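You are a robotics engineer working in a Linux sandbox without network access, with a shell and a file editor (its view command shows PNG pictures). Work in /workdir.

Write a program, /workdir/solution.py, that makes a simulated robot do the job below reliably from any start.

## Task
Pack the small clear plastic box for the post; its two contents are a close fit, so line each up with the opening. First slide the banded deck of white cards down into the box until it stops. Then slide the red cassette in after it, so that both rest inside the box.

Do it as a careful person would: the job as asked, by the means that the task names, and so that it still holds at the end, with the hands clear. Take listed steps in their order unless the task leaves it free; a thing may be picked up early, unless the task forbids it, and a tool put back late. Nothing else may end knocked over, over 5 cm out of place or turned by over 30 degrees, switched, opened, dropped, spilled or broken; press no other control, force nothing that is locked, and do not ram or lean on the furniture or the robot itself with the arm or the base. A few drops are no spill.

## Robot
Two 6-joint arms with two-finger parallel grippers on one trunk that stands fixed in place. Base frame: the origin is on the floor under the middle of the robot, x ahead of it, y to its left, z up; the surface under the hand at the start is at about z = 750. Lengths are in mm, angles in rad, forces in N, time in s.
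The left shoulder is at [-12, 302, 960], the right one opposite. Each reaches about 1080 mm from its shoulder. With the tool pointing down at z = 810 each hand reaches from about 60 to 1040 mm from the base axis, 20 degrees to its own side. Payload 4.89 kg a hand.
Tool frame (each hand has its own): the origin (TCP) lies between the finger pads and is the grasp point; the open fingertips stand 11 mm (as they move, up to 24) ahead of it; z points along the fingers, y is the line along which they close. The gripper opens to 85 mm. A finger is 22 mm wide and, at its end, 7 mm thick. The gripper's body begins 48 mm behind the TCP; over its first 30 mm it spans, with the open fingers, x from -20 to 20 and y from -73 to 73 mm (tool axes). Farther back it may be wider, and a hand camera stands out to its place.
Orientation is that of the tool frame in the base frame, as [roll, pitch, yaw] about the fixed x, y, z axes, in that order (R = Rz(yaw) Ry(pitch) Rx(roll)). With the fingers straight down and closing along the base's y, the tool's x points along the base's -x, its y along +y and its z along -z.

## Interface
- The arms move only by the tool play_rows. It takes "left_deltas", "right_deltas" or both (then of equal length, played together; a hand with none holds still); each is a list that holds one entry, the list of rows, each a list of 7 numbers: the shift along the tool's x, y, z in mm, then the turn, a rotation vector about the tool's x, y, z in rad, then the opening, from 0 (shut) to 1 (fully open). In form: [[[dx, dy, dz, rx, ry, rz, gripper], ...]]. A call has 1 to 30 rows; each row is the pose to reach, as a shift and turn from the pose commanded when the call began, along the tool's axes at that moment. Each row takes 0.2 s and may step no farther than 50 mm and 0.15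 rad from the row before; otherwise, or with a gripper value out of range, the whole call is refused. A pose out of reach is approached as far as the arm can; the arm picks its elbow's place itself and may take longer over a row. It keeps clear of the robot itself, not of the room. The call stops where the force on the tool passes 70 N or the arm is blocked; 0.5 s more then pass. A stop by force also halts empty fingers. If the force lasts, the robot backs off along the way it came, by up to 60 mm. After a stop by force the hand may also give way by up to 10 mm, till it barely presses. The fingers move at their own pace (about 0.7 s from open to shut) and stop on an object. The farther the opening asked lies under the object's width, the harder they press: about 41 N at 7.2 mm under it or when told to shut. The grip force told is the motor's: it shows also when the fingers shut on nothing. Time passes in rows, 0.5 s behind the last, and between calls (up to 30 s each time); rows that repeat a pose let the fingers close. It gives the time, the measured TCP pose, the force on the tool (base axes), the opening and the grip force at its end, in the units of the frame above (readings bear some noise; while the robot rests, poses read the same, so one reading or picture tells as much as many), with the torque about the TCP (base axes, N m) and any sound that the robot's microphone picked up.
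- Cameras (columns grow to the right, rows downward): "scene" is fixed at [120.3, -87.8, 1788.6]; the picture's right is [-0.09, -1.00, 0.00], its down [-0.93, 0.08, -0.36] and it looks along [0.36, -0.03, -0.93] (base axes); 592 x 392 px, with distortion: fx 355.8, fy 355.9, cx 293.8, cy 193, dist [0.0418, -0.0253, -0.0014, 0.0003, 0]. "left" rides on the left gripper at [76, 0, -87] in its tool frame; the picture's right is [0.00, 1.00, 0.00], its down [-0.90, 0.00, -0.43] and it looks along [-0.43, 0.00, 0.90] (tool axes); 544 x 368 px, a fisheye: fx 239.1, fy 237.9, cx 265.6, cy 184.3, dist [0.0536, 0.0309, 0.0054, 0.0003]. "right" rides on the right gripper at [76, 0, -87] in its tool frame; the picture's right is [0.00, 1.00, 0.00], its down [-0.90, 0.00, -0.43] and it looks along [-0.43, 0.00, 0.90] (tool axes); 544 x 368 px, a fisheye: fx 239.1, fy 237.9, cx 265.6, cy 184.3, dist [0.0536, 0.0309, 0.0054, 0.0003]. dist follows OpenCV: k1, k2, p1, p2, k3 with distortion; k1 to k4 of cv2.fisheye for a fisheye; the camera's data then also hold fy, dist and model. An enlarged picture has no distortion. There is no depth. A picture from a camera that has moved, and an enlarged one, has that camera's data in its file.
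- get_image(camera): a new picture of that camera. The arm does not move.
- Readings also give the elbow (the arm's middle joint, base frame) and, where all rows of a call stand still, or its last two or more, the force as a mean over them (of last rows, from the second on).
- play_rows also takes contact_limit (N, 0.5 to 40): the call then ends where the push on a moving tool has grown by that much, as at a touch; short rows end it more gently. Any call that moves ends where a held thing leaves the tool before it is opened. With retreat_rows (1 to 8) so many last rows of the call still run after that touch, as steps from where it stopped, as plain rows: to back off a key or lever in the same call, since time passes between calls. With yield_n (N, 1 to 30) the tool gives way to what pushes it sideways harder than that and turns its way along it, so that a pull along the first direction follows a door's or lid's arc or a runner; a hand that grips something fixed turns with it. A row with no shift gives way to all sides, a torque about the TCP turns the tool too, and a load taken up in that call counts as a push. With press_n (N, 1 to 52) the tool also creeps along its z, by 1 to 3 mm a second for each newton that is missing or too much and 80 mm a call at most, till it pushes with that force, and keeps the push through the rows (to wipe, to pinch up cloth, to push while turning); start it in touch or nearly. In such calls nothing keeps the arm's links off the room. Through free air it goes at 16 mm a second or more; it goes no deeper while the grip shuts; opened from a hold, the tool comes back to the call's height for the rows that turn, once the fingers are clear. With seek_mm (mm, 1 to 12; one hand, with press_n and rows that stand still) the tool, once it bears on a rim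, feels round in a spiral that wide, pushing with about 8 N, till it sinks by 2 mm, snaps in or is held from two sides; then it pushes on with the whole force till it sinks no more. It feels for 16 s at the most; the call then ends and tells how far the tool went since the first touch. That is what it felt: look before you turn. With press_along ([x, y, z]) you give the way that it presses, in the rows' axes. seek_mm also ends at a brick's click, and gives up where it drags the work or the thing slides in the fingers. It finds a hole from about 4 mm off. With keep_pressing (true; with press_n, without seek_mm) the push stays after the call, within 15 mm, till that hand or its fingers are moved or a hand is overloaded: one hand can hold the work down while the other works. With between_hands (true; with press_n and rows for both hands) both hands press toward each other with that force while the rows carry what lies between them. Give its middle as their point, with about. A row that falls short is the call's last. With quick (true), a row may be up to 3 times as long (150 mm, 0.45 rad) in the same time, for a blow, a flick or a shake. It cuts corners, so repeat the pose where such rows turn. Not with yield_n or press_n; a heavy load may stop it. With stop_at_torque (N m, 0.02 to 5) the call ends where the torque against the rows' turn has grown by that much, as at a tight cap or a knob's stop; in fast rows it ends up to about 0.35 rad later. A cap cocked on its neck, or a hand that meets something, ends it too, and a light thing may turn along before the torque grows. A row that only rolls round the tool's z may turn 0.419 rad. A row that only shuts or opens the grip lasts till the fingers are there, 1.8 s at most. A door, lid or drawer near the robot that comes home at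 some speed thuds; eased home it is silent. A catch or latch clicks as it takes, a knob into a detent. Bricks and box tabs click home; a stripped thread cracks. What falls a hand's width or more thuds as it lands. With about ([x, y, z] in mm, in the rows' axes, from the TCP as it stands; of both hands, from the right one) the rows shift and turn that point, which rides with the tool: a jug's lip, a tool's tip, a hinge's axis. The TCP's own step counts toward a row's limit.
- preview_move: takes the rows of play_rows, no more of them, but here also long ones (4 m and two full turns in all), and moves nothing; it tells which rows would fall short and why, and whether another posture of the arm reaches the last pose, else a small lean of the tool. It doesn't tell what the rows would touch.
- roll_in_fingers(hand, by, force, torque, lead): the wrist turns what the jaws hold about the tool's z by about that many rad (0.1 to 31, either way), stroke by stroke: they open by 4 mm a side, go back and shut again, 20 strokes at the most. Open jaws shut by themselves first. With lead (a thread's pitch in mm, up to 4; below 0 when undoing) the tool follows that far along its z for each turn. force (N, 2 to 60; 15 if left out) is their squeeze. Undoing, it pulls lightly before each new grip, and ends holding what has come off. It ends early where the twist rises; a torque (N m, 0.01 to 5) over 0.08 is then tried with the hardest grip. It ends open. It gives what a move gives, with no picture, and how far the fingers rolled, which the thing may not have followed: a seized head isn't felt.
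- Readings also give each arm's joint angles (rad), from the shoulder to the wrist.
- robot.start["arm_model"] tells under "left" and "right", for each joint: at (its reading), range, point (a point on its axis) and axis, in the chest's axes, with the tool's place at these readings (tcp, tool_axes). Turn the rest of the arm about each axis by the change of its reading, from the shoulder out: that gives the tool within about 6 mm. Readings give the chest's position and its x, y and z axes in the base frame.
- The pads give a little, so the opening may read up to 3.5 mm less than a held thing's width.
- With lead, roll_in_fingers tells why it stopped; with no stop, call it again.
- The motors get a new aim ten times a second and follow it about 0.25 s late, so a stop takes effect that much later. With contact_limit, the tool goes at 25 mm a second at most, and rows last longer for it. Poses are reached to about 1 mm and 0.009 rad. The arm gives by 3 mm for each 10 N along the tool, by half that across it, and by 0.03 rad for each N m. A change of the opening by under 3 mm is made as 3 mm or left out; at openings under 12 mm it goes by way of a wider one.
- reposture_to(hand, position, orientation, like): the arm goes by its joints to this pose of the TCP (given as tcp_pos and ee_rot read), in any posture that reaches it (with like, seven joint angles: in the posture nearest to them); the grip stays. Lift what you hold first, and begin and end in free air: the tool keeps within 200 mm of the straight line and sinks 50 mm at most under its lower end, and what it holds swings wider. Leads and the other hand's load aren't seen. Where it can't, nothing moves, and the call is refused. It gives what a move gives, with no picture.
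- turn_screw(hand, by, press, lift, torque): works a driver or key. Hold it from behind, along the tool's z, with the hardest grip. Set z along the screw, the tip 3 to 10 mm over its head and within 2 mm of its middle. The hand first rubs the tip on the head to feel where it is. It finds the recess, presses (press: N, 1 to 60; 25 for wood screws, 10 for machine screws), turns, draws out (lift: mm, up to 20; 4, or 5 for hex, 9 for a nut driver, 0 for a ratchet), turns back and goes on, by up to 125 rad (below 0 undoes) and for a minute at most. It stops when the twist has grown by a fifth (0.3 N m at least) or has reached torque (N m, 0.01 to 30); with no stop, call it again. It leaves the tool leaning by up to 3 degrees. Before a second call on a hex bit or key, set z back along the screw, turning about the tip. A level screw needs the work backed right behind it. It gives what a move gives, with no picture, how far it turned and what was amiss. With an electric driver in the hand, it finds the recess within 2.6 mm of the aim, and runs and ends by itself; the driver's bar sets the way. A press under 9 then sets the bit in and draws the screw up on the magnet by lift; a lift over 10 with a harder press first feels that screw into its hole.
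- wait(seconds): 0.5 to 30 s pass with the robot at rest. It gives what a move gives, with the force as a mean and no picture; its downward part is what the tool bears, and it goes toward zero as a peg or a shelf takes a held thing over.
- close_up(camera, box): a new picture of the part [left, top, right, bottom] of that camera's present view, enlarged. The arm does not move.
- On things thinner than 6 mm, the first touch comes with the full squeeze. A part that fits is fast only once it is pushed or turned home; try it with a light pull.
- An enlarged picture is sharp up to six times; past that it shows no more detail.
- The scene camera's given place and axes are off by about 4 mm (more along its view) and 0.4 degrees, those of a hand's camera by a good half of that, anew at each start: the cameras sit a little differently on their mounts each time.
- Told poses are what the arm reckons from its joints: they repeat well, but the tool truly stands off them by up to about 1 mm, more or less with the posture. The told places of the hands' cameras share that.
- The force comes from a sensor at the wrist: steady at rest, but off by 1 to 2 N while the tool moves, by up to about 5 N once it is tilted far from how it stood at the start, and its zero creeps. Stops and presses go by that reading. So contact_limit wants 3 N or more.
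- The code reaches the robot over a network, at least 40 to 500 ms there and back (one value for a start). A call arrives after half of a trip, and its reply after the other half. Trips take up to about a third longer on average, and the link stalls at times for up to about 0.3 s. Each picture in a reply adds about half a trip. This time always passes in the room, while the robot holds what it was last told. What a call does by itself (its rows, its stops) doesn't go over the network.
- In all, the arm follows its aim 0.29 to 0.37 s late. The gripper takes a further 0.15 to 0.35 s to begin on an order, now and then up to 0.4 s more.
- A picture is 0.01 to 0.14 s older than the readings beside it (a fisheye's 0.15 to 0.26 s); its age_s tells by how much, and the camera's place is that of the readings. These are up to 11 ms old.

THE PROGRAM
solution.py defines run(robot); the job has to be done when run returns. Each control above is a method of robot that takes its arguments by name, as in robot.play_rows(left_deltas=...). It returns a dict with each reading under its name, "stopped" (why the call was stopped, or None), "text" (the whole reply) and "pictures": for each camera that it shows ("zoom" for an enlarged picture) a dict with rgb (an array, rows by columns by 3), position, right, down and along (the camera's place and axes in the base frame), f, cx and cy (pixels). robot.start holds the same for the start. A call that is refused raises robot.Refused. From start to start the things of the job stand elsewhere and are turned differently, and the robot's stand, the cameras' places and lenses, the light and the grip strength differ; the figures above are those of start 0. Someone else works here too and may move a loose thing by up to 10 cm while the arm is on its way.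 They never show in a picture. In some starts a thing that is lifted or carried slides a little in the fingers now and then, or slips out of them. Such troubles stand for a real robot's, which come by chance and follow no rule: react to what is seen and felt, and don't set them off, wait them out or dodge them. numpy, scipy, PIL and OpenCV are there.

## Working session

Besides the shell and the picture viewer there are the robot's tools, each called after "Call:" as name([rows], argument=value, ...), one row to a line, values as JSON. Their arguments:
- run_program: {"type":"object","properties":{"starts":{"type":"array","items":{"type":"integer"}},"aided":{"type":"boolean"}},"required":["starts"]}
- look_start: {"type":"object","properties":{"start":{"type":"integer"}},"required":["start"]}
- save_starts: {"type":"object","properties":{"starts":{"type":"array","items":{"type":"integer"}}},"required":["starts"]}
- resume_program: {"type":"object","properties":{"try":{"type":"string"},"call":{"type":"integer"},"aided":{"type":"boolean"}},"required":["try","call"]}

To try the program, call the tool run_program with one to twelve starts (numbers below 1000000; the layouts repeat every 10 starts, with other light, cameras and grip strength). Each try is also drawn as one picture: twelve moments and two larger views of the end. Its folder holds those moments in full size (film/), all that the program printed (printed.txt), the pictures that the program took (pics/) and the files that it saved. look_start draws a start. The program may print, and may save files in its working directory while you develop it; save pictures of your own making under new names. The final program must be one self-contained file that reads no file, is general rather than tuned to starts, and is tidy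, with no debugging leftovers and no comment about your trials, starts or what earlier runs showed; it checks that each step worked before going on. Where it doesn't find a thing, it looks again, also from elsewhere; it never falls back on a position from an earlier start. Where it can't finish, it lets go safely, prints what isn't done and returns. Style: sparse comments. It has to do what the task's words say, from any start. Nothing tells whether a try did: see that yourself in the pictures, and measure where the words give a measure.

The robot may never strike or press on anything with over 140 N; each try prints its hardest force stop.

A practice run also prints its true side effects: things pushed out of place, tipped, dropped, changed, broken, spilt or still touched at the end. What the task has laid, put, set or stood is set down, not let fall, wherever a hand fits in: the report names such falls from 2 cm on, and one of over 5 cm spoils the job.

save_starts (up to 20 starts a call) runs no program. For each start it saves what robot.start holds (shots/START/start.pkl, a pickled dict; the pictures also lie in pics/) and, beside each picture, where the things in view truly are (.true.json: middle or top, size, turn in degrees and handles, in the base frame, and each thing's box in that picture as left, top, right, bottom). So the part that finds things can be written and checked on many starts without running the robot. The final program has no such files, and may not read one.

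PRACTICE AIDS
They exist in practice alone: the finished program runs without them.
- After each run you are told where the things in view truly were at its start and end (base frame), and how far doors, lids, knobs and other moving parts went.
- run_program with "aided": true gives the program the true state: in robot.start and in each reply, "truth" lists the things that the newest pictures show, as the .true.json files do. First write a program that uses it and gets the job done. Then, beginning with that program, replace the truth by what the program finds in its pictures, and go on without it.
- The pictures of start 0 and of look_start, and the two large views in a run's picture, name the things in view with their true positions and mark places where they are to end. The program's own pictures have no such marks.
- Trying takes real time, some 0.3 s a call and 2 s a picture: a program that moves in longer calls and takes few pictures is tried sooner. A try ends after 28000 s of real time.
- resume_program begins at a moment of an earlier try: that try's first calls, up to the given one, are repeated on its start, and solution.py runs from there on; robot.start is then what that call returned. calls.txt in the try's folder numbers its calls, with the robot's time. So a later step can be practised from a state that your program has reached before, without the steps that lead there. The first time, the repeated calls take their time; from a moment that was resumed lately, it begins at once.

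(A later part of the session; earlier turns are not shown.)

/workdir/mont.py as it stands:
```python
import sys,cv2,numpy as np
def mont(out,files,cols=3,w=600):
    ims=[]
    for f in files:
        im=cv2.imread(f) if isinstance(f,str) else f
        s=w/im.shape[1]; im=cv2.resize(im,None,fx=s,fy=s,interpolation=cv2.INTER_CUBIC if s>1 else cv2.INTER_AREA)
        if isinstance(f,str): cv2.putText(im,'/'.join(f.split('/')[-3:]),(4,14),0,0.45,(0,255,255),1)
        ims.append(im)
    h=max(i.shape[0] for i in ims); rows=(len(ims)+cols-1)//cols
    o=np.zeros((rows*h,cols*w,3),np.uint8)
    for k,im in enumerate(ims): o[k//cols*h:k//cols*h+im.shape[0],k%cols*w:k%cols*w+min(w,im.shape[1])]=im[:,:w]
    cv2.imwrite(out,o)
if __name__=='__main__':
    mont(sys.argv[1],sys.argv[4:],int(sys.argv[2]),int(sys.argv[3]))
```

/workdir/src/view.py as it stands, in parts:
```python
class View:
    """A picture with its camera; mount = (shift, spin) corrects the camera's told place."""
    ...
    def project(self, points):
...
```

Call:
run_program(starts=[20,21,22,23,34,35,26,27,28,29], aided=true)

```text
start 20: the program ran to its end; ended at 49 s after 41 calls; force stops 0; side effects: none; picture: runs/009_start20/film.png
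truly, at the start (base frame, mm): banded card deck middle [343.0, 55.0, 755.0], turned -24.0 degrees; clear card box top [762.0, -358.0, 784.0], turned -110.0 degrees; cassette middle [430.0, -417.0, 755.0], turned 29.0 degrees; fourth octave d key middle [628.0, 11.0, 799.0], turned to -0.0 degrees (shut 0.0, open 3.0); fourth octave c key middle [626.0, 37.0, 799.0], turned to -0.0 degrees (shut 0.0, open 3.0); fourth octave e key middle [627.0, -15.0, 799.0], turned to -0.0 degrees (shut 0.0, open 3.0); third octave b key middle [624.0, 57.0, 799.0], turned to -0.0 degrees (shut 0.0, open 3.0); fourth octave f key middle [626.0, -35.0, 799.0], turned to -0.0 degrees (shut 0.0, open 3.0); fourth octave c sharp key middle [659.0, 26.0, 804.0], turned to -0.0 degrees (shut 0.0, open 3.0); fourth octave d sharp key middle [659.0, -3.0, 804.0], turned to -0.0 degrees (shut 0.0, open 3.0); third octave a key middle [625.0, 82.0, 799.0], turned to -0.0 degrees (shut 0.0, open 3.0); fourth octave g key middle [628.0, -60.0, 799.0], turned to -0.0 degrees (shut 0.0, open 3.0); third octave a sharp key middle [658.0, 68.0, 804.0], turned to -0.0 degrees (shut 0.0, open 3.0); fourth octave f sharp key middle [660.0, -45.0, 804.0], turned to -0.0 degrees (shut 0.0, open 3.0); third octave g key middle [625.0, 108.0, 799.0], turned to -0.0 degrees (shut 0.0, open 3.0); fourth octave a key middle [629.0, -86.0, 799.0], turned to -0.0 degrees (shut 0.0, open 3.0)
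truly, at the end (base frame, mm): banded card deck middle [437.0, 59.0, 755.0], turned -25.0 degrees; clear card box top [762.0, -358.0, 784.0], turned -110.0 degrees; cassette middle [430.0, -417.0, 755.0], turned 29.0 degrees; mug middle [595.0, -380.0, 803.0], turned 110.0 degrees; coaster middle [595.0, -380.0, 753.0], turned -90.0 degrees; sticky notes middle [610.0, -520.0, 755.0], turned -82.0 degrees; clear card box middle [762.0, -358.0, 801.0], turned -110.0 degrees; fifth octave c key middle [637.0, -133.0, 799.0], turned to -0.0 degrees (shut 0.0, open 3.0); first octave g key middle [618.0, 443.0, 799.0], turned to -0.0 degrees (shut 0.0, open 3.0); first octave a key middle [618.0, 417.0, 799.0], turned to -0.0 degrees (shut 0.0, open 3.0); first octave f key middle [616.0, 469.0, 799.0], turned to -0.0 degrees (shut 0.0, open 3.0); first octave b key middle [617.0, 392.0, 799.0], turned to -0.0 degrees (shut 0.0, open 3.0); first octave e key middle [617.0, 488.0, 799.0], turned to -0.0 degrees (shut 0.0, open 3.0); fourth octave b key middle [628.0, -111.0, 799.0], turned to -0.0 degrees (shut 0.0, open 3.0); second octave c key middle [619.0, 373.0, 799.0], turned to -0.0 degrees (shut 0.0, open 3.0); first octave d key middle [617.0, 514.0, 799.0], turned to -0.0 degrees (shut 0.0, open 3.0)
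truly, parts that move: fourth octave d key turns from 0 (shut) to 3 (open) degrees: -0 at the start, -0 to -0 on the way, -0 at the end; fourth octave c key turns from 0 (shut) to 3 (open) degrees: -0 at the start, -0 to -0 on the way, -0 at the end; fourth octave e key turns from 0 (shut) to 3 (open) degrees: -0 at the start, -0 to -0 on the way, -0 at the end; third octave b key turns from 0 (shut) to 3 (open) degrees: -0 at the start, -0 to -0 on the way, -0 at the end; fourth octave f key turns from 0 (shut) to 3 (open) degrees: -0 at the start, -0 to -0 on the way, -0 at the end; fourth octave c sharp key turns from 0 (shut) to 3 (open) degrees: -0 at the start, -0 to -0 on the way, -0 at the end; fourth octave d sharp key turns from 0 (shut) to 3 (open) degrees: -0 at the start, -0 to -0 on the way, -0 at the end; third octave a key turns from 0 (shut) to 3 (open) degrees: -0 at the start, -0 to -0 on the way, -0 at the end

start 21: the program ran to its end; ended at 81 s after 42 calls; force stops 0; side effects: none; picture: runs/009_start21/film.png
truly, at the start (base frame, mm): banded card deck middle [401.0, -9.0, 755.0], turned 87.0 degrees; clear card box top [812.0, -358.0, 784.0], turned -110.0 degrees; cassette middle [421.0, -342.0, 755.0], turned -15.0 degrees; fourth octave e key middle [677.0, -15.0, 799.0], turned to -0.0 degrees (shut 0.0, open 3.0); fourth octave d key middle [678.0, 11.0, 799.0], turned to -0.0 degrees (shut 0.0, open 3.0); fourth octave f key middle [676.0, -35.0, 799.0], turned to -0.0 degrees (shut 0.0, open 3.0); fourth octave c key middle [676.0, 37.0, 799.0], turned to -0.0 degrees (shut 0.0, open 3.0); third octave b key middle [674.0, 57.0, 799.0], turned to -0.0 degrees (shut 0.0, open 3.0); fourth octave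 g key middle [678.0, -60.0, 799.0], turned to -0.0 degrees (shut 0.0, open 3.0); fourth octave d sharp key middle [709.0, -3.0, 804.0], turned to -0.0 degrees (shut 0.0, open 3.0); fourth octave c sharp key middle [709.0, 26.0, 804.0], turned to -0.0 degrees (shut 0.0, open 3.0); third octave a key middle [675.0, 82.0, 799.0], turned to -0.0 degrees (shut 0.0, open 3.0); fourth octave a key middle [679.0, -86.0, 799.0], turned to -0.0 degrees (shut 0.0, open 3.0); fourth octave f sharp key middle [710.0, -45.0, 804.0], turned to -0.0 degrees (shut 0.0, open 3.0); third octave a sharp key middle [708.0, 68.0, 804.0], turned to -0.0 degrees (shut 0.0, open 3.0); third octave g key middle [675.0, 108.0, 799.0], turned to -0.0 degrees (shut 0.0, open 3.0)
truly, at the end (base frame, mm): banded card deck middle [401.0, -9.0, 755.0], turned 87.0 degrees; clear card box top [812.0, -358.0, 784.0], turned -110.0 degrees; cassette middle [421.0, -342.0, 755.0], turned -15.0 degrees; mug middle [645.0, -380.0, 803.0], turned 110.0 degrees; coaster middle [645.0, -380.0, 753.0], turned -90.0 degrees; sticky notes middle [660.0, -520.0, 755.0], turned -82.0 degrees; first octave g key middle [668.0, 443.0, 799.0], turned to -0.0 degrees (shut 0.0, open 3.0); first octave a key middle [668.0, 417.0, 799.0], turned to -0.0 degrees (shut 0.0, open 3.0); first octave f key middle [666.0, 469.0, 799.0], turned to -0.0 degrees (shut 0.0, open 3.0); first octave b key middle [667.0, 392.0, 799.0], turned to -0.0 degrees (shut 0.0, open 3.0); first octave e key middle [667.0, 488.0, 799.0], turned to -0.0 degrees (shut 0.0, open 3.0); second octave c key middle [669.0, 373.0, 799.0], turned to -0.0 degrees (shut 0.0, open 3.0); fifth octave c key middle [687.0, -133.0, 799.0], turned to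 -0.0 degrees (shut 0.0, open 3.0); first octave d key middle [667.0, 514.0, 799.0], turned to -0.0 degrees (shut 0.0, open 3.0); volume slider middle [655.0, 573.0, 813.0], slid to 22.0 (shut 0.0, open 44.0); second octave d key middle [671.0, 347.0, 799.0], turned to -0.0 degrees (shut 0.0, open 3.0)
truly, parts that move: fourth octave e key turns from 0 (shut) to 3 (open) degrees: -0 at the start, -0 to -0 on the way, -0 at the end; fourth octave d key turns from 0 (shut) to 3 (open) degrees: -0 at the start, -0 to -0 on the way, -0 at the end; fourth octave f key turns from 0 (shut) to 3 (open) degrees: -0 at the start, -0 to -0 on the way, -0 at the end; fourth octave c key turns from 0 (shut) to 3 (open) degrees: -0 at the start, -0 to -0 on the way, -0 at the end; third octave b key turns from 0 (shut) to 3 (open) degrees: -0 at the start, -0 to -0 on the way, -0 at the end; fourth octave g key turns from 0 (shut) to 3 (open) degrees: -0 at the start, -0 to -0 on the way, -0 at the end; fourth octave d sharp key turns from 0 (shut) to 3 (open) degrees: -0 at the start, -0 to -0 on the way, -0 at the end; fourth octave c sharp key turns from 0 (shut) to 3 (open) degrees: -0 at the start, -0 to -0 on the way, -0 at the end

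start 22: the program ran to its end; ended at 47 s after 41 calls; force stops 0; side effects: none; picture: runs/009_start22/film.png
truly, at the start (base frame, mm): banded card deck middle [434.0, 69.0, 755.0], turned -168.0 degrees; clear card box top [812.0, -408.0, 784.0], turned -110.0 degrees; cassette middle [338.0, -109.0, 755.0], turned 108.0 degrees; mug middle [645.0, -430.0, 803.0], turned 110.0 degrees; third octave f key middle [673.0, 83.0, 799.0], turned to -0.0 degrees (shut 0.0, open 3.0); third octave e key middle [674.0, 103.0, 799.0], turned to -0.0 degrees (shut 0.0, open 3.0); third octave g key middle [675.0, 58.0, 799.0], turned to -0.0 degrees (shut 0.0, open 3.0); third octave d key middle [674.0, 129.0, 799.0], turned to -0.0 degrees (shut 0.0, open 3.0); third octave a key middle [675.0, 32.0, 799.0], turned to -0.0 degrees (shut 0.0, open 3.0); third octave c key middle [673.0, 155.0, 799.0], turned to -0.0 degrees (shut 0.0, open 3.0); third octave f sharp key middle [707.0, 73.0, 804.0], turned to -0.0 degrees (shut 0.0, open 3.0); third octave b key middle [674.0, 7.0, 799.0], turned to -0.0 degrees (shut 0.0, open 3.0); third octave d sharp key middle [706.0, 115.0, 804.0], turned to -0.0 degrees (shut 0.0, open 3.0); second octave b key middle [671.0, 174.0, 799.0], turned to -0.0 degrees (shut 0.0, open 3.0); third octave g sharp key middle [707.0, 46.0, 804.0], turned to -0.0 degrees (shut 0.0, open 3.0); third octave c sharp key middle [705.0, 144.0, 804.0], turned to -0.0 degrees (shut 0.0, open 3.0)
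truly, at the end (base frame, mm): banded card deck middle [523.0, 83.0, 755.0], turned -168.0 degrees; clear card box top [812.0, -408.0, 784.0], turned -110.0 degrees; cassette middle [338.0, -109.0, 755.0], turned 108.0 degrees; volume slider middle [655.0, 523.0, 813.0], slid to 22.0 (shut 0.0, open 44.0); fourth octave f key middle [676.0, -85.0, 799.0], turned to -0.0 degrees (shut 0.0, open 3.0); fourth octave e key middle [677.0, -65.0, 799.0], turned to -0.0 degrees (shut 0.0, open 3.0); first octave f key middle [666.0, 419.0, 799.0], turned to -0.0 degrees (shut 0.0, open 3.0); fourth octave d key middle [678.0, -39.0, 799.0], turned to -0.0 degrees (shut 0.0, open 3.0); first octave e key middle [667.0, 438.0, 799.0], turned to -0.0 degrees (shut 0.0, open 3.0); fourth octave g key middle [678.0, -110.0, 799.0], turned to -0.0 degrees (shut 0.0, open 3.0); fourth octave c key middle [676.0, -13.0, 799.0], turned to -0.0 degrees (shut 0.0, open 3.0); first octave d key middle [667.0, 464.0, 799.0], turned to -0.0 degrees (shut 0.0, open 3.0); first octave g key middle [668.0, 393.0, 799.0], turned to -0.0 degrees (shut 0.0, open 3.0); third octave b key middle [674.0, 7.0, 799.0], turned to -0.0 degrees (shut 0.0, open 3.0); first octave c key middle [665.0, 490.0, 799.0], turned to -0.0 degrees (shut 0.0, open 3.0); fourth octave a key middle [679.0, -136.0, 799.0], turned to -0.0 degrees (shut 0.0, open 3.0)
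truly, parts that move: third octave f key turns from 0 (shut) to 3 (open) degrees: -0 at the start, -0 to -0 on the way, -0 at the end; third octave e key turns from 0 (shut) to 3 (open) degrees: -0 at the start, -0 to -0 on the way, -0 at the end; third octave g key turns from 0 (shut) to 3 (open) degrees: -0 at the start, -0 to -0 on the way, -0 at the end; third octave d key turns from 0 (shut) to 3 (open) degrees: -0 at the start, -0 to -0 on the way, -0 at the end; third octave a key turns from 0 (shut) to 3 (open) degrees: -0 at the start, -0 to -0 on the way, -0 at the end; third octave c key turns from 0 (shut) to 3 (open) degrees: -0 at the start, -0 to -0 on the way, -0 at the end; third octave f sharp key turns from 0 (shut) to 3 (open) degrees: -0 at the start, -0 to -0 on the way, -0 at the end; third octave b key turns from 0 (shut) to 3 (open) degrees: -0 at the start, -0 to -0 on the way, -0 at the end

start 23: the program ran to its end; ended at 54 s after 41 calls; force stops 0; side effects: none; picture: runs/009_start23/film.png
truly, at the start (base frame, mm): banded card deck middle [340.0, -46.0, 755.0], turned 58.0 degrees; clear card box top [762.0, -358.0, 784.0], turned -110.0 degrees; cassette middle [489.0, -179.0, 755.0], turned -112.0 degrees; fourth octave d key middle [628.0, 11.0, 799.0], turned to -0.0 degrees (shut 0.0, open 3.0); fourth octave c key middle [626.0, 37.0, 799.0], turned to -0.0 degrees (shut 0.0, open 3.0); third octave b key middle [624.0, 56.0, 799.0], turned to -0.0 degrees (shut 0.0, open 3.0); fourth octave e key middle [627.0, -15.0, 799.0], turned to -0.0 degrees (shut 0.0, open 3.0); fourth octave c sharp key middle [659.0, 26.0, 804.0], turned to -0.0 degrees (shut 0.0, open 3.0); fourth octave f key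 middle [626.0, -35.0, 799.0], turned to -0.0 degrees (shut 0.0, open 3.0); fourth octave d sharp key middle [659.0, -3.0, 804.0], turned to -0.0 degrees (shut 0.0, open 3.0); third octave a key middle [625.0, 82.0, 799.0], turned to -0.0 degrees (shut 0.0, open 3.0); third octave a sharp key middle [658.0, 68.0, 804.0], turned to -0.0 degrees (shut 0.0, open 3.0); fourth octave g key middle [628.0, -60.0, 799.0], turned to -0.0 degrees (shut 0.0, open 3.0); fourth octave f sharp key middle [660.0, -45.0, 804.0], turned to -0.0 degrees (shut 0.0, open 3.0); third octave g key middle [625.0, 108.0, 799.0], turned to -0.0 degrees (shut 0.0, open 3.0); third octave g sharp key middle [657.0, 95.0, 804.0], turned to -0.0 degrees (shut 0.0, open 3.0)
truly, at the end (base frame, mm): banded card deck middle [340.0, -136.0, 755.0], turned 56.0 degrees; clear card box top [762.0, -358.0, 784.0], turned -110.0 degrees; cassette middle [489.0, -179.0, 755.0], turned -112.0 degrees; fifth octave c key middle [637.0, -133.0, 799.0], turned to -0.0 degrees (shut 0.0, open 3.0); fourth octave b key middle [628.0, -111.0, 799.0], turned to -0.0 degrees (shut 0.0, open 3.0); fourth octave a key middle [629.0, -86.0, 799.0], turned to -0.0 degrees (shut 0.0, open 3.0); mug middle [595.0, -380.0, 803.0], turned 110.0 degrees; fourth octave a sharp key middle [661.0, -100.0, 804.0], turned to -0.0 degrees (shut 0.0, open 3.0); fourth octave g key middle [628.0, -60.0, 799.0], turned to -0.0 degrees (shut 0.0, open 3.0); coaster middle [595.0, -380.0, 753.0], turned -90.0 degrees; fourth octave g sharp key middle [661.0, -72.0, 804.0], turned to -0.0 degrees (shut 0.0, open 3.0); fourth octave f key middle [626.0, -35.0, 799.0], turned to -0.0 degrees (shut 0.0, open 3.0); fourth octave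 f sharp key middle [660.0, -45.0, 804.0], turned to -0.0 degrees (shut 0.0, open 3.0); fourth octave e key middle [627.0, -15.0, 799.0], turned to -0.0 degrees (shut 0.0, open 3.0); fourth octave d key middle [628.0, 11.0, 799.0], turned to -0.0 degrees (shut 0.0, open 3.0); fourth octave d sharp key middle [659.0, -3.0, 804.0], turned to -0.0 degrees (shut 0.0, open 3.0)
truly, parts that move: fourth octave d key turns from 0 (shut) to 3 (open) degrees: -0 at the start, -0 to -0 on the way, -0 at the end; fourth octave c key turns from 0 (shut) to 3 (open) degrees: -0 at the start, -0 to -0 on the way, -0 at the end; third octave b key turns from 0 (shut) to 3 (open) degrees: -0 at the start, -0 to -0 on the way, -0 at the end; fourth octave e key turns from 0 (shut) to 3 (open) degrees: -0 at the start, -0 to -0 on the way, -0 at the end; fourth octave c sharp key turns from 0 (shut) to 3 (open) degrees: -0 at the start, -0 to -0 on the way, -0 at the end; fourth octave f key turns from 0 (shut) to 3 (open) degrees: -0 at the start, -0 to -0 on the way, -0 at the end; fourth octave d sharp key turns from 0 (shut) to 3 (open) degrees: -0 at the start, -0 to -0 on the way, -0 at the end; third octave a key turns from 0 (shut) to 3 (open) degrees: -0 at the start, -0 to -0 on the way, -0 at the end

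start 34: the program ran to its end; ended at 53 s after 41 calls; force stops 0; side effects: none; picture: runs/009_start34/film.png
truly, at the start (base frame, mm): banded card deck middle [467.0, -94.0, 755.0], turned 167.0 degrees; clear card box top [762.0, -358.0, 784.0], turned -110.0 degrees; cassette middle [344.0, -490.0, 755.0], turned -93.0 degrees; fourth octave g key middle [628.0, -60.0, 799.0], turned to -0.0 degrees (shut 0.0, open 3.0); fourth octave a key middle [629.0, -86.0, 799.0], turned to -0.0 degrees (shut 0.0, open 3.0); fourth octave f key middle [626.0, -35.0, 799.0], turned to -0.0 degrees (shut 0.0, open 3.0); fourth octave b key middle [628.0, -111.0, 799.0], turned to -0.0 degrees (shut 0.0, open 3.0); fourth octave e key middle [627.0, -15.0, 799.0], turned to -0.0 degrees (shut 0.0, open 3.0); fourth octave d key middle [628.0, 11.0, 799.0], turned to -0.0 degrees (shut 0.0, open 3.0); fifth octave c key middle [637.0, -133.0, 799.0], turned to -0.0 degrees (shut 0.0, open 3.0); fourth octave c key middle [626.0, 37.0, 799.0], turned to -0.0 degrees (shut 0.0, open 3.0); fourth octave g sharp key middle [661.0, -72.0, 804.0], turned to -0.0 degrees (shut 0.0, open 3.0); fourth octave f sharp key middle [660.0, -45.0, 804.0], turned to -0.0 degrees (shut 0.0, open 3.0); third octave b key middle [624.0, 56.0, 799.0], turned to -0.0 degrees (shut 0.0, open 3.0); fourth octave a sharp key middle [661.0, -100.0, 804.0], turned to -0.0 degrees (shut 0.0, open 3.0); mug middle [595.0, -380.0, 803.0], turned 110.0 degrees
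truly, at the end (base frame, mm): banded card deck middle [467.0, -94.0, 755.0], turned 167.0 degrees; clear card box top [762.0, -358.0, 784.0], turned -110.0 degrees; cassette middle [344.0, -490.0, 755.0], turned -93.0 degrees; mug middle [595.0, -380.0, 803.0], turned 110.0 degrees; coaster middle [595.0, -380.0, 753.0], turned -90.0 degrees; sticky notes middle [610.0, -520.0, 755.0], turned -82.0 degrees; first octave g key middle [618.0, 443.0, 799.0], turned to -0.0 degrees (shut 0.0, open 3.0); first octave a key middle [618.0, 417.0, 799.0], turned to -0.0 degrees (shut 0.0, open 3.0); first octave f key middle [616.0, 469.0, 799.0], turned to -0.0 degrees (shut 0.0, open 3.0); first octave b key middle [617.0, 392.0, 799.0], turned to -0.0 degrees (shut 0.0, open 3.0); first octave e key middle [617.0, 488.0, 799.0], turned to -0.0 degrees (shut 0.0, open 3.0); second octave c key middle [619.0, 373.0, 799.0], turned to -0.0 degrees (shut 0.0, open 3.0); first octave d key middle [617.0, 514.0, 799.0], turned to -0.0 degrees (shut 0.0, open 3.0); second octave d key middle [621.0, 346.0, 799.0], turned to -0.0 degrees (shut 0.0, open 3.0); volume slider middle [605.0, 573.0, 813.0], slid to 22.0 (shut 0.0, open 44.0); first octave g sharp key middle [650.0, 431.0, 804.0], turned to -0.0 degrees (shut 0.0, open 3.0)
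truly, parts that move: fourth octave g key turns from 0 (shut) to 3 (open) degrees: -0 at the start, -0 to -0 on the way, -0 at the end; fourth octave a key turns from 0 (shut) to 3 (open) degrees: -0 at the start, -0 to -0 on the way, -0 at the end; fourth octave f key turns from 0 (shut) to 3 (open) degrees: -0 at the start, -0 to -0 on the way, -0 at the end; fourth octave b key turns from 0 (shut) to 3 (open) degrees: -0 at the start, -0 to -0 on the way, -0 at the end; fourth octave e key turns from 0 (shut) to 3 (open) degrees: -0 at the start, -0 to -0 on the way, -0 at the end; fourth octave d key turns from 0 (shut) to 3 (open) degrees: -0 at the start, -0 to -0 on the way, -0 at the end; fifth octave c key turns from 0 (shut) to 3 (open) degrees: -0 at the start, -0 to -0 on the way, -0 at the end; fourth octave c key turns from 0 (shut) to 3 (open) degrees: -0 at the start, -0 to -0 on the way, -0 at the end

start 35: the program ran to its end; ended at 38 s after 33 calls; force stops 0; side effects: none; picture: runs/009_start35/film.png
truly, at the start (base frame, mm): banded card deck middle [783.0, 128.0, 755.0], turned 2.0 degrees; clear card box top [1062.0, -358.0, 784.0], turned -110.0 degrees; cassette middle [619.0, -390.0, 755.0], turned -66.0 degrees
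truly, at the end (base frame, mm): banded card deck middle [703.0, 104.0, 755.0], turned 3.0 degrees; clear card box top [1062.0, -358.0, 784.0], turned -110.0 degrees; cassette middle [619.0, -390.0, 755.0], turned -66.0 degrees; mug middle [895.0, -380.0, 803.0], turned 110.0 degrees; coaster middle [895.0, -380.0, 753.0], turned -90.0 degrees; sticky notes middle [910.0, -520.0, 755.0], turned -82.0 degrees; fifth octave c key middle [937.0, -133.0, 799.0], turned to -0.0 degrees (shut 0.0, open 3.0); fourth octave b key middle [928.0, -111.0, 799.0], turned to -0.0 degrees (shut 0.0, open 3.0); fourth octave a key middle [929.0, -86.0, 799.0], turned to -0.0 degrees (shut 0.0, open 3.0); fourth octave g key middle [928.0, -60.0, 799.0], turned to -0.0 degrees (shut 0.0, open 3.0); fourth octave a sharp key middle [962.0, -100.0, 804.0], turned to -0.0 degrees (shut 0.0, open 3.0)
truly, parts that move: laptop lid turns from 0 (shut) to 110 (open) degrees: -0 at the start, -0 to -0 on the way, -0 at the end; notebook cover turns from 0 (shut) to 178 (open) degrees: -0 at the start, -0 to -0 on the way, -0 at the end; fifth octave c key turns from 0 (shut) to 3 (open) degrees: -0 at the start, -0 to -0 on the way, -0 at the end; third octave f key turns from 0 (shut) to 3 (open) degrees: -0 at the start, -0 to -0 on the way, -0 at the end; third octave g key turns from 0 (shut) to 3 (open) degrees: -0 at the start, -0 to -0 on the way, -0 at the end; third octave e key turns from 0 (shut) to 3 (open) degrees: -0 at the start, -0 to -0 on the way, -0 at the end; third octave a key turns from 0 (shut) to 3 (open) degrees: -0 at the start, -0 to -0 on the way, -0 at the end; third octave d key turns from 0 (shut) to 3 (open) degrees: -0 at the start, -0 to -0 on the way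, -0 at the end

start 26: the program ran to its end; ended at 62 s after 41 calls; force stops 0; side effects: none; picture: runs/009_start26/film.png
truly, at the start (base frame, mm): banded card deck middle [368.0, -13.0, 755.0], turned 122.0 degrees; clear card box top [762.0, -358.0, 784.0], turned -110.0 degrees; cassette middle [349.0, -461.0, 755.0], turned 22.0 degrees; fourth octave f key middle [626.0, -35.0, 799.0], turned to -0.0 degrees (shut 0.0, open 3.0); fourth octave g key middle [628.0, -60.0, 799.0], turned to -0.0 degrees (shut 0.0, open 3.0); fourth octave a key middle [629.0, -86.0, 799.0], turned to -0.0 degrees (shut 0.0, open 3.0); fourth octave e key middle [627.0, -15.0, 799.0], turned to -0.0 degrees (shut 0.0, open 3.0); fourth octave f sharp key middle [660.0, -45.0, 804.0], turned to -0.0 degrees (shut 0.0, open 3.0); fourth octave b key middle [628.0, -111.0, 799.0], turned to -0.0 degrees (shut 0.0, open 3.0); fourth octave g sharp key middle [661.0, -72.0, 804.0], turned to -0.0 degrees (shut 0.0, open 3.0); fourth octave d key middle [628.0, 11.0, 799.0], turned to -0.0 degrees (shut 0.0, open 3.0); fourth octave d sharp key middle [659.0, -3.0, 804.0], turned to -0.0 degrees (shut 0.0, open 3.0); fourth octave a sharp key middle [661.0, -100.0, 804.0], turned to -0.0 degrees (shut 0.0, open 3.0); fourth octave c key middle [626.0, 37.0, 799.0], turned to -0.0 degrees (shut 0.0, open 3.0); fifth octave c key middle [637.0, -133.0, 799.0], turned to -0.0 degrees (shut 0.0, open 3.0); fourth octave c sharp key middle [659.0, 26.0, 804.0], turned to -0.0 degrees (shut 0.0, open 3.0)
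truly, at the end (base frame, mm): banded card deck middle [307.0, -35.0, 755.0], turned 124.0 degrees; clear card box top [762.0, -358.0, 784.0], turned -110.0 degrees; cassette middle [349.0, -461.0, 755.0], turned 22.0 degrees; mug middle [595.0, -380.0, 803.0], turned 110.0 degrees; coaster middle [595.0, -380.0, 753.0], turned -90.0 degrees; sticky notes middle [610.0, -520.0, 755.0], turned -82.0 degrees; first octave g key middle [618.0, 443.0, 799.0], turned to -0.0 degrees (shut 0.0, open 3.0); first octave a key middle [618.0, 417.0, 799.0], turned to -0.0 degrees (shut 0.0, open 3.0); first octave f key middle [616.0, 469.0, 799.0], turned to -0.0 degrees (shut 0.0, open 3.0); first octave b key middle [617.0, 392.0, 799.0], turned to -0.0 degrees (shut 0.0, open 3.0); first octave e key middle [617.0, 488.0, 799.0], turned to -0.0 degrees (shut 0.0, open 3.0); second octave c key middle [619.0, 373.0, 799.0], turned to -0.0 degrees (shut 0.0, open 3.0); first octave d key middle [617.0, 514.0, 799.0], turned to -0.0 degrees (shut 0.0, open 3.0); second octave d key middle [621.0, 346.0, 799.0], turned to -0.0 degrees (shut 0.0, open 3.0); volume slider middle [605.0, 573.0, 813.0], slid to 22.0 (shut 0.0, open 44.0); first octave g sharp key middle [650.0, 431.0, 804.0], turned to -0.0 degrees (shut 0.0, open 3.0)
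truly, parts that move: fourth octave f key turns from 0 (shut) to 3 (open) degrees: -0 at the start, -0 to -0 on the way, -0 at the end; fourth octave g key turns from 0 (shut) to 3 (open) degrees: -0 at the start, -0 to -0 on the way, -0 at the end; fourth octave a key turns from 0 (shut) to 3 (open) degrees: -0 at the start, -0 to -0 on the way, -0 at the end; fourth octave e key turns from 0 (shut) to 3 (open) degrees: -0 at the start, -0 to -0 on the way, -0 at the end; fourth octave f sharp key turns from 0 (shut) to 3 (open) degrees: -0 at the start, -0 to -0 on the way, -0 at the end; fourth octave b key turns from 0 (shut) to 3 (open) degrees: -0 at the start, -0 to -0 on the way, -0 at the end; fourth octave g sharp key turns from 0 (shut) to 3 (open) degrees: -0 at the start, -0 to -0 on the way, -0 at the end; fourth octave d key turns from 0 (shut) to 3 (open) degrees: -0 at the start, -0 to -0 on the way, -0 at the end

start 27: the program ran to its end; ended at 59 s after 42 calls; force stops 0; side effects: none; picture: runs/009_start27/film.png
truly, at the start (base frame, mm): banded card deck middle [481.0, 75.0, 755.0], turned -107.0 degrees; clear card box top [812.0, -358.0, 784.0], turned -110.0 degrees; cassette middle [437.0, -345.0, 755.0], turned -175.0 degrees; fourth octave d key middle [678.0, 11.0, 799.0], turned to -0.0 degrees (shut 0.0, open 3.0); fourth octave e key middle [677.0, -15.0, 799.0], turned to -0.0 degrees (shut 0.0, open 3.0); fourth octave c key middle [676.0, 37.0, 799.0], turned to -0.0 degrees (shut 0.0, open 3.0); fourth octave f key middle [676.0, -35.0, 799.0], turned to -0.0 degrees (shut 0.0, open 3.0); third octave b key middle [674.0, 57.0, 799.0], turned to -0.0 degrees (shut 0.0, open 3.0); fourth octave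 g key middle [678.0, -60.0, 799.0], turned to -0.0 degrees (shut 0.0, open 3.0); fourth octave d sharp key middle [709.0, -3.0, 804.0], turned to -0.0 degrees (shut 0.0, open 3.0); third octave a key middle [675.0, 82.0, 799.0], turned to -0.0 degrees (shut 0.0, open 3.0); fourth octave c sharp key middle [709.0, 26.0, 804.0], turned to -0.0 degrees (shut 0.0, open 3.0); fourth octave f sharp key middle [710.0, -45.0, 804.0], turned to -0.0 degrees (shut 0.0, open 3.0); fourth octave a key middle [679.0, -86.0, 799.0], turned to -0.0 degrees (shut 0.0, open 3.0); third octave a sharp key middle [708.0, 68.0, 804.0], turned to -0.0 degrees (shut 0.0, open 3.0); third octave g key middle [675.0, 108.0, 799.0], turned to -0.0 degrees (shut 0.0, open 3.0)
truly, at the end (base frame, mm): banded card deck middle [481.0, 75.0, 755.0], turned -107.0 degrees; clear card box top [812.0, -358.0, 784.0], turned -110.0 degrees; cassette middle [437.0, -345.0, 755.0], turned -175.0 degrees; mug middle [645.0, -380.0, 803.0], turned 110.0 degrees; coaster middle [645.0, -380.0, 753.0], turned -90.0 degrees; sticky notes middle [660.0, -520.0, 755.0], turned -82.0 degrees; fifth octave c key middle [687.0, -133.0, 799.0], turned to -0.0 degrees (shut 0.0, open 3.0); fourth octave b key middle [678.0, -111.0, 799.0], turned to -0.0 degrees (shut 0.0, open 3.0); fourth octave a key middle [679.0, -86.0, 799.0], turned to -0.0 degrees (shut 0.0, open 3.0); fourth octave a sharp key middle [712.0, -100.0, 804.0], turned to -0.0 degrees (shut 0.0, open 3.0); clear card box middle [812.0, -358.0, 801.0], turned -110.0 degrees; fourth octave g key middle [678.0, -60.0, 799.0], turned to -0.0 degrees (shut 0.0, open 3.0); first octave g key middle [668.0, 443.0, 799.0], turned to -0.0 degrees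 (shut 0.0, open 3.0); first octave a key middle [668.0, 417.0, 799.0], turned to -0.0 degrees (shut 0.0, open 3.0); first octave f key middle [666.0, 469.0, 799.0], turned to -0.0 degrees (shut 0.0, open 3.0); fourth octave g sharp key middle [711.0, -72.0, 804.0], turned to -0.0 degrees (shut 0.0, open 3.0)
truly, parts that move: fourth octave d key turns from 0 (shut) to 3 (open) degrees: -0 at the start, -0 to -0 on the way, -0 at the end; fourth octave e key turns from 0 (shut) to 3 (open) degrees: -0 at the start, -0 to -0 on the way, -0 at the end; fourth octave c key turns from 0 (shut) to 3 (open) degrees: -0 at the start, -0 to -0 on the way, -0 at the end; fourth octave f key turns from 0 (shut) to 3 (open) degrees: -0 at the start, -0 to -0 on the way, -0 at the end; third octave b key turns from 0 (shut) to 3 (open) degrees: -0 at the start, -0 to -0 on the way, -0 at the end; fourth octave g key turns from 0 (shut) to 3 (open) degrees: -0 at the start, -0 to -0 on the way, -0 at the end; fourth octave d sharp key turns from 0 (shut) to 3 (open) degrees: -0 at the start, -0 to -0 on the way, -0 at the end; third octave a key turns from 0 (shut) to 3 (open) degrees: -0 at the start, -0 to -0 on the way, -0 at the end

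start 28: the program ran to its end; ended at 58 s after 41 calls; force stops 0; side effects: none; picture: runs/009_start28/film.png
truly, at the start (base frame, mm): banded card deck middle [379.0, 109.0, 755.0], turned -113.0 degrees; clear card box top [762.0, -358.0, 784.0], turned -110.0 degrees; cassette middle [305.0, -88.0, 755.0], turned 21.0 degrees; third octave b key middle [624.0, 57.0, 799.0], turned to -0.0 degrees (shut 0.0, open 3.0); third octave a key middle [625.0, 82.0, 799.0], turned to -0.0 degrees (shut 0.0, open 3.0); fourth octave c key middle [626.0, 37.0, 799.0], turned to -0.0 degrees (shut 0.0, open 3.0); third octave g key middle [625.0, 108.0, 799.0], turned to -0.0 degrees (shut 0.0, open 3.0); third octave a sharp key middle [658.0, 68.0, 804.0], turned to -0.0 degrees (shut 0.0, open 3.0); third octave g sharp key middle [657.0, 96.0, 804.0], turned to -0.0 degrees (shut 0.0, open 3.0); fourth octave d key middle [628.0, 11.0, 799.0], turned to -0.0 degrees (shut 0.0, open 3.0); third octave f key middle [623.0, 133.0, 799.0], turned to -0.0 degrees (shut 0.0, open 3.0); fourth octave c sharp key middle [659.0, 26.0, 804.0], turned to -0.0 degrees (shut 0.0, open 3.0); third octave f sharp key middle [657.0, 123.0, 804.0], turned to -0.0 degrees (shut 0.0, open 3.0); third octave e key middle [624.0, 153.0, 799.0], turned to -0.0 degrees (shut 0.0, open 3.0); fourth octave e key middle [627.0, -15.0, 799.0], turned to -0.0 degrees (shut 0.0, open 3.0); fourth octave d sharp key middle [659.0, -3.0, 804.0], turned to -0.0 degrees (shut 0.0, open 3.0)
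truly, at the end (base frame, mm): banded card deck middle [379.0, 109.0, 755.0], turned -113.0 degrees; clear card box top [762.0, -358.0, 784.0], turned -110.0 degrees; cassette middle [305.0, -88.0, 755.0], turned 21.0 degrees; first octave g key middle [618.0, 443.0, 799.0], turned to -0.0 degrees (shut 0.0, open 3.0); first octave a key middle [618.0, 417.0, 799.0], turned to -0.0 degrees (shut 0.0, open 3.0); first octave f key middle [616.0, 469.0, 799.0], turned to -0.0 degrees (shut 0.0, open 3.0); first octave b key middle [617.0, 392.0, 799.0], turned to -0.0 degrees (shut 0.0, open 3.0); first octave e key middle [617.0, 488.0, 799.0], turned to -0.0 degrees (shut 0.0, open 3.0); second octave c key middle [619.0, 373.0, 799.0], turned to -0.0 degrees (shut 0.0, open 3.0); first octave d key middle [617.0, 514.0, 799.0], turned to -0.0 degrees (shut 0.0, open 3.0); second octave d key middle [621.0, 347.0, 799.0], turned to -0.0 degrees (shut 0.0, open 3.0); volume slider middle [605.0, 573.0, 813.0], slid to 22.0 (shut 0.0, open 44.0); first octave g sharp key middle [650.0, 431.0, 804.0], turned to -0.0 degrees (shut 0.0, open 3.0); first octave f sharp key middle [650.0, 459.0, 804.0], turned to -0.0 degrees (shut 0.0, open 3.0); first octave c key middle [615.0, 540.0, 799.0], turned to -0.0 degrees (shut 0.0, open 3.0); first octave a sharp key middle [651.0, 404.0, 804.0], turned to -0.0 degrees (shut 0.0, open 3.0)
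truly, parts that move: third octave b key turns from 0 (shut) to 3 (open) degrees: -0 at the start, -0 to -0 on the way, -0 at the end; third octave a key turns from 0 (shut) to 3 (open) degrees: -0 at the start, -0 to -0 on the way, -0 at the end; fourth octave c key turns from 0 (shut) to 3 (open) degrees: -0 at the start, -0 to -0 on the way, -0 at the end; third octave g key turns from 0 (shut) to 3 (open) degrees: -0 at the start, -0 to -0 on the way, -0 at the end; third octave a sharp key turns from 0 (shut) to 3 (open) degrees: -0 at the start, -0 to -0 on the way, -0 at the end; third octave g sharp key turns from 0 (shut) to 3 (open) degrees: -0 at the start, -0 to -0 on the way, -0 at the end; fourth octave d key turns from 0 (shut) to 3 (open) degrees: -0 at the start, -0 to -0 on the way, -0 at the end; third octave f key turns from 0 (shut) to 3 (open) degrees: -0 at the start, -0 to -0 on the way, -0 at the end

start 29: the program ran to its end; ended at 53 s after 39 calls; force stops 0; side effects: none; picture: runs/009_start29/film.png
truly, at the start (base frame, mm): banded card deck middle [461.0, -57.0, 755.0], turned 66.0 degrees; clear card box top [762.0, -358.0, 784.0], turned -110.0 degrees; cassette middle [295.0, -296.0, 755.0], turned -2.0 degrees; mug middle [595.0, -380.0, 803.0], turned 110.0 degrees; coaster middle [595.0, -380.0, 753.0], turned -90.0 degrees; fourth octave d key middle [628.0, 11.0, 799.0], turned to -0.0 degrees (shut 0.0, open 3.0); fourth octave e key middle [627.0, -15.0, 799.0], turned to -0.0 degrees (shut 0.0, open 3.0); fourth octave c key middle [626.0, 37.0, 799.0], turned to -0.0 degrees (shut 0.0, open 3.0); fourth octave f key middle [626.0, -35.0, 799.0], turned to -0.0 degrees (shut 0.0, open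 3.0); third octave b key middle [624.0, 57.0, 799.0], turned to -0.0 degrees (shut 0.0, open 3.0); fourth octave g key middle [628.0, -60.0, 799.0], turned to -0.0 degrees (shut 0.0, open 3.0); third octave a key middle [625.0, 82.0, 799.0], turned to -0.0 degrees (shut 0.0, open 3.0); fourth octave d sharp key middle [659.0, -3.0, 804.0], turned to -0.0 degrees (shut 0.0, open 3.0); fourth octave c sharp key middle [659.0, 26.0, 804.0], turned to -0.0 degrees (shut 0.0, open 3.0); fourth octave a key middle [629.0, -86.0, 799.0], turned to -0.0 degrees (shut 0.0, open 3.0); third octave g key middle [625.0, 108.0, 799.0], turned to -0.0 degrees (shut 0.0, open 3.0)
truly, at the end (base frame, mm): banded card deck middle [461.0, -57.0, 755.0], turned 66.0 degrees; clear card box top [762.0, -358.0, 784.0], turned -110.0 degrees; cassette middle [295.0, -296.0, 755.0], turned -2.0 degrees; first octave g key middle [618.0, 443.0, 799.0], turned to -0.0 degrees (shut 0.0, open 3.0); first octave a key middle [618.0, 417.0, 799.0], turned to -0.0 degrees (shut 0.0, open 3.0); first octave f key middle [616.0, 469.0, 799.0], turned to -0.0 degrees (shut 0.0, open 3.0); first octave b key middle [617.0, 392.0, 799.0], turned to -0.0 degrees (shut 0.0, open 3.0); first octave e key middle [617.0, 488.0, 799.0], turned to -0.0 degrees (shut 0.0, open 3.0); second octave c key middle [619.0, 373.0, 799.0], turned to -0.0 degrees (shut 0.0, open 3.0); mug middle [595.0, -380.0, 803.0], turned 110.0 degrees; first octave d key middle [617.0, 514.0, 799.0], turned to -0.0 degrees (shut 0.0, open 3.0); second octave d key middle [621.0, 347.0, 799.0], turned to -0.0 degrees (shut 0.0, open 3.0); volume slider middle [605.0, 573.0, 813.0], slid to 22.0 (shut 0.0, open 44.0); first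 octave g sharp key middle [650.0, 431.0, 804.0], turned to -0.0 degrees (shut 0.0, open 3.0); first octave f sharp key middle [650.0, 459.0, 804.0], turned to -0.0 degrees (shut 0.0, open 3.0); first octave a sharp key middle [651.0, 404.0, 804.0], turned to -0.0 degrees (shut 0.0, open 3.0)
truly, parts that move: fourth octave d key turns from 0 (shut) to 3 (open) degrees: -0 at the start, -0 to -0 on the way, -0 at the end; fourth octave e key turns from 0 (shut) to 3 (open) degrees: -0 at the start, -0 to -0 on the way, -0 at the end; fourth octave c key turns from 0 (shut) to 3 (open) degrees: -0 at the start, -0 to -0 on the way, -0 at the end; fourth octave f key turns from 0 (shut) to 3 (open) degrees: -0 at the start, -0 to -0 on the way, -0 at the end; third octave b key turns from 0 (shut) to 3 (open) degrees: -0 at the start, -0 to -0 on the way, -0 at the end; fourth octave g key turns from 0 (shut) to 3 (open) degrees: -0 at the start, -0 to -0 on the way, -0 at the end; third octave a key turns from 0 (shut) to 3 (open) degrees: -0 at the start, -0 to -0 on the way, -0 at the end; fourth octave d sharp key turns from 0 (shut) to 3 (open) degrees: -0 at the start, -0 to -0 on the way, -0 at the end
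```

```bash
cd /workdir; cat > dev.py <<'E'
import pickle,glob,sys,cv2,numpy as np
from mont import mont
def load(*mods):
    ns={}
    for m in mods: exec(compile(open(f'/workdir/src/{m}.py').read(),m,'exec'),ns)
    return ns
def data(pat='runs/009_*'):
    return {int(f.split('start')[1].split('/')[0]):pickle.load(open(f,'rb')) for f in sorted(glob.glob('/workdir/'+pat+'/data.pkl'))}
np.set_printoptions(precision=2,suppress=True,linewidth=170)
E
python3 - <<'E'
from dev import *
D=data()
ims=[]
for s,k in((20,3),(21,4),(27,0),(29,3),(35,1)):
    d=[d for d in D[s] if d['tag']=='box'][k]; ims.append(d['pic']['rgb'][...,::-1].copy())
ims.append([d for d in D[22] if d['tag']=='fingers'][0]['pic']['rgb'][...,::-1].copy())
mont('pics/m.png',ims,3,544)
E
```

```text
(no output)
```

View /workdir/pics/m.png

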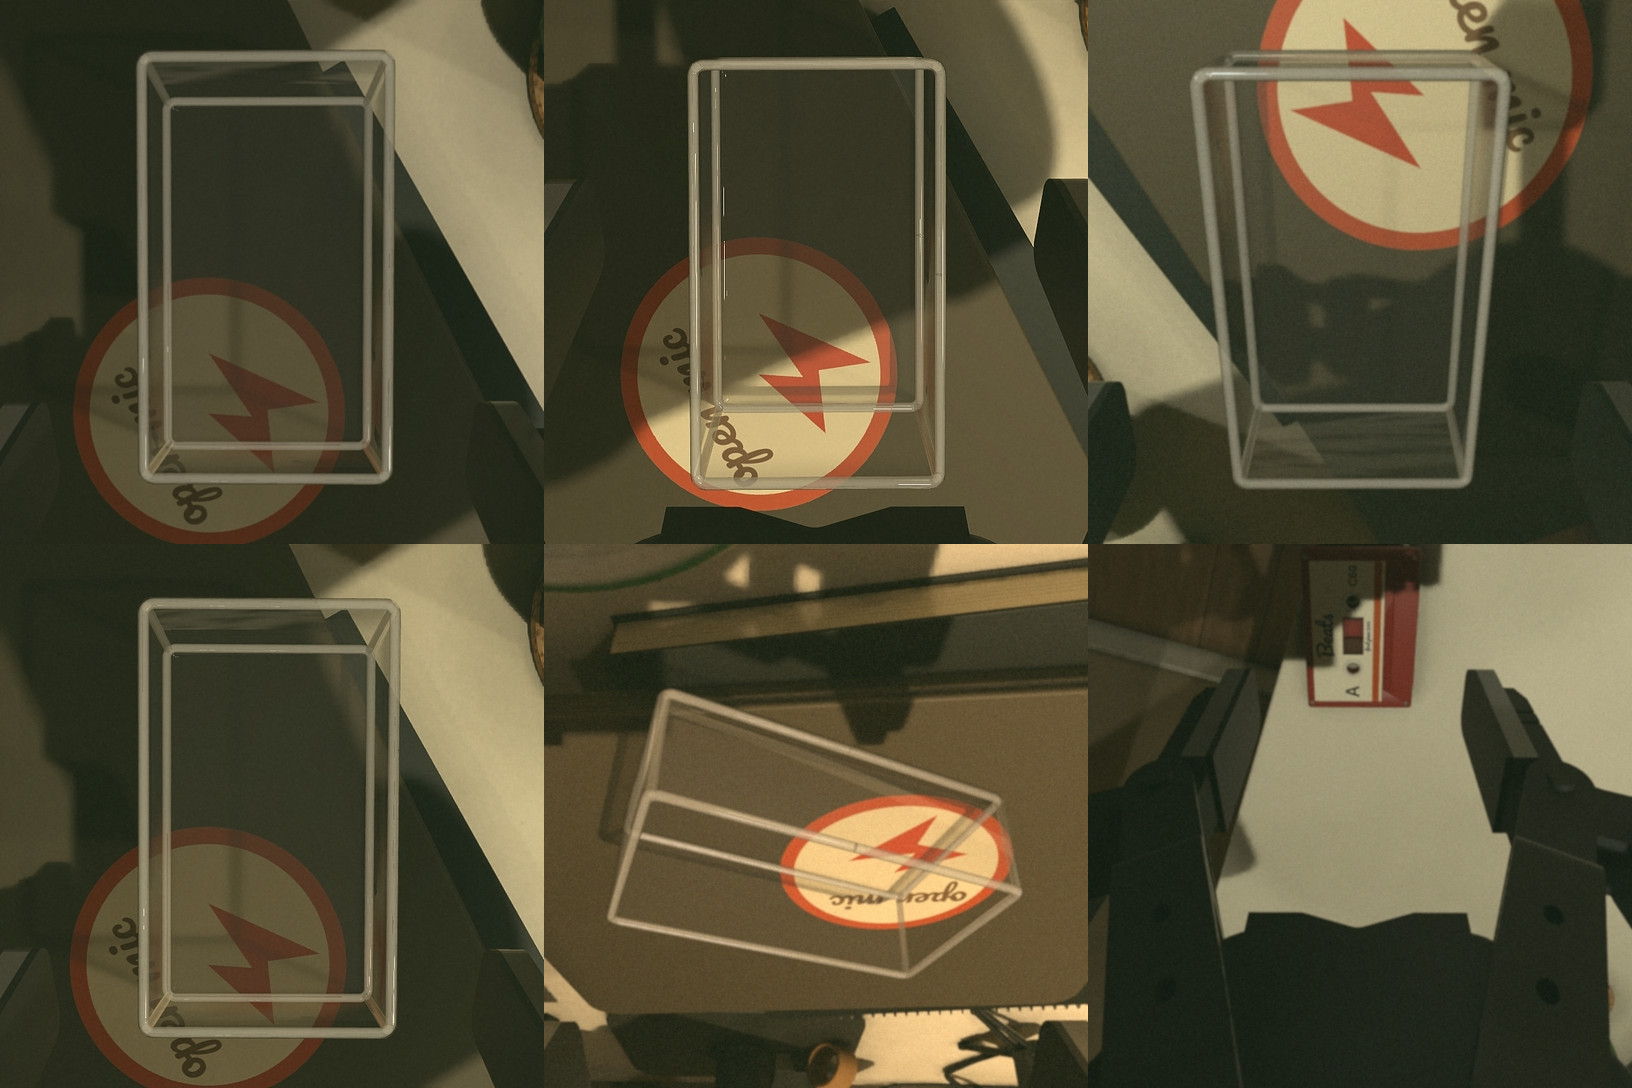

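```bash
cd /workdir; python3 - <<'E'
from dev import *
globals().update(load('core','view'))
D=data()
def top(v,c,half,z,res):
    g=np.arange(-half,half,res); X,Y=np.meshgrid(c[0]+g,c[1]+g,indexing='ij')
    uv=v.project(np.stack([X,Y,X*0+z],-1)).astype(np.float32)
    return cv2.remap(v.rgb,uv[...,0],uv[...,1],cv2.INTER_LINEAR)[...,::-1].copy()
rows=[[],[],[],[],[]]
for s in D:
    sc=[d for d in D[s] if d['tag']=='scene'][0]; c=np.array(sc['truth']['banded card deck']['centre'])
    rows[0].append(top(View(sc['pic']),c,95,761,1))
    t=min([d for d in D[s] if d['tag']=='tile'],key=lambda d:np.abs(View(d['pic']).project(c)-[296,196]).max())
    rows[1].append(top(View(t['pic']),c,95,761,1))
    dd=[d for d in D[s] if d['tag']=='banded card deck']
    for k in range(3):
        d=dd[min(k,len(dd)-1)]; rows[2+k].append(top(View(d['pic']),d['truth']['banded card deck']['centre'],95,761,1))
cv2.imwrite('pics/m.png',np.vstack([np.hstack(r) for r in rows]))
E
```

```text
(no output)
```

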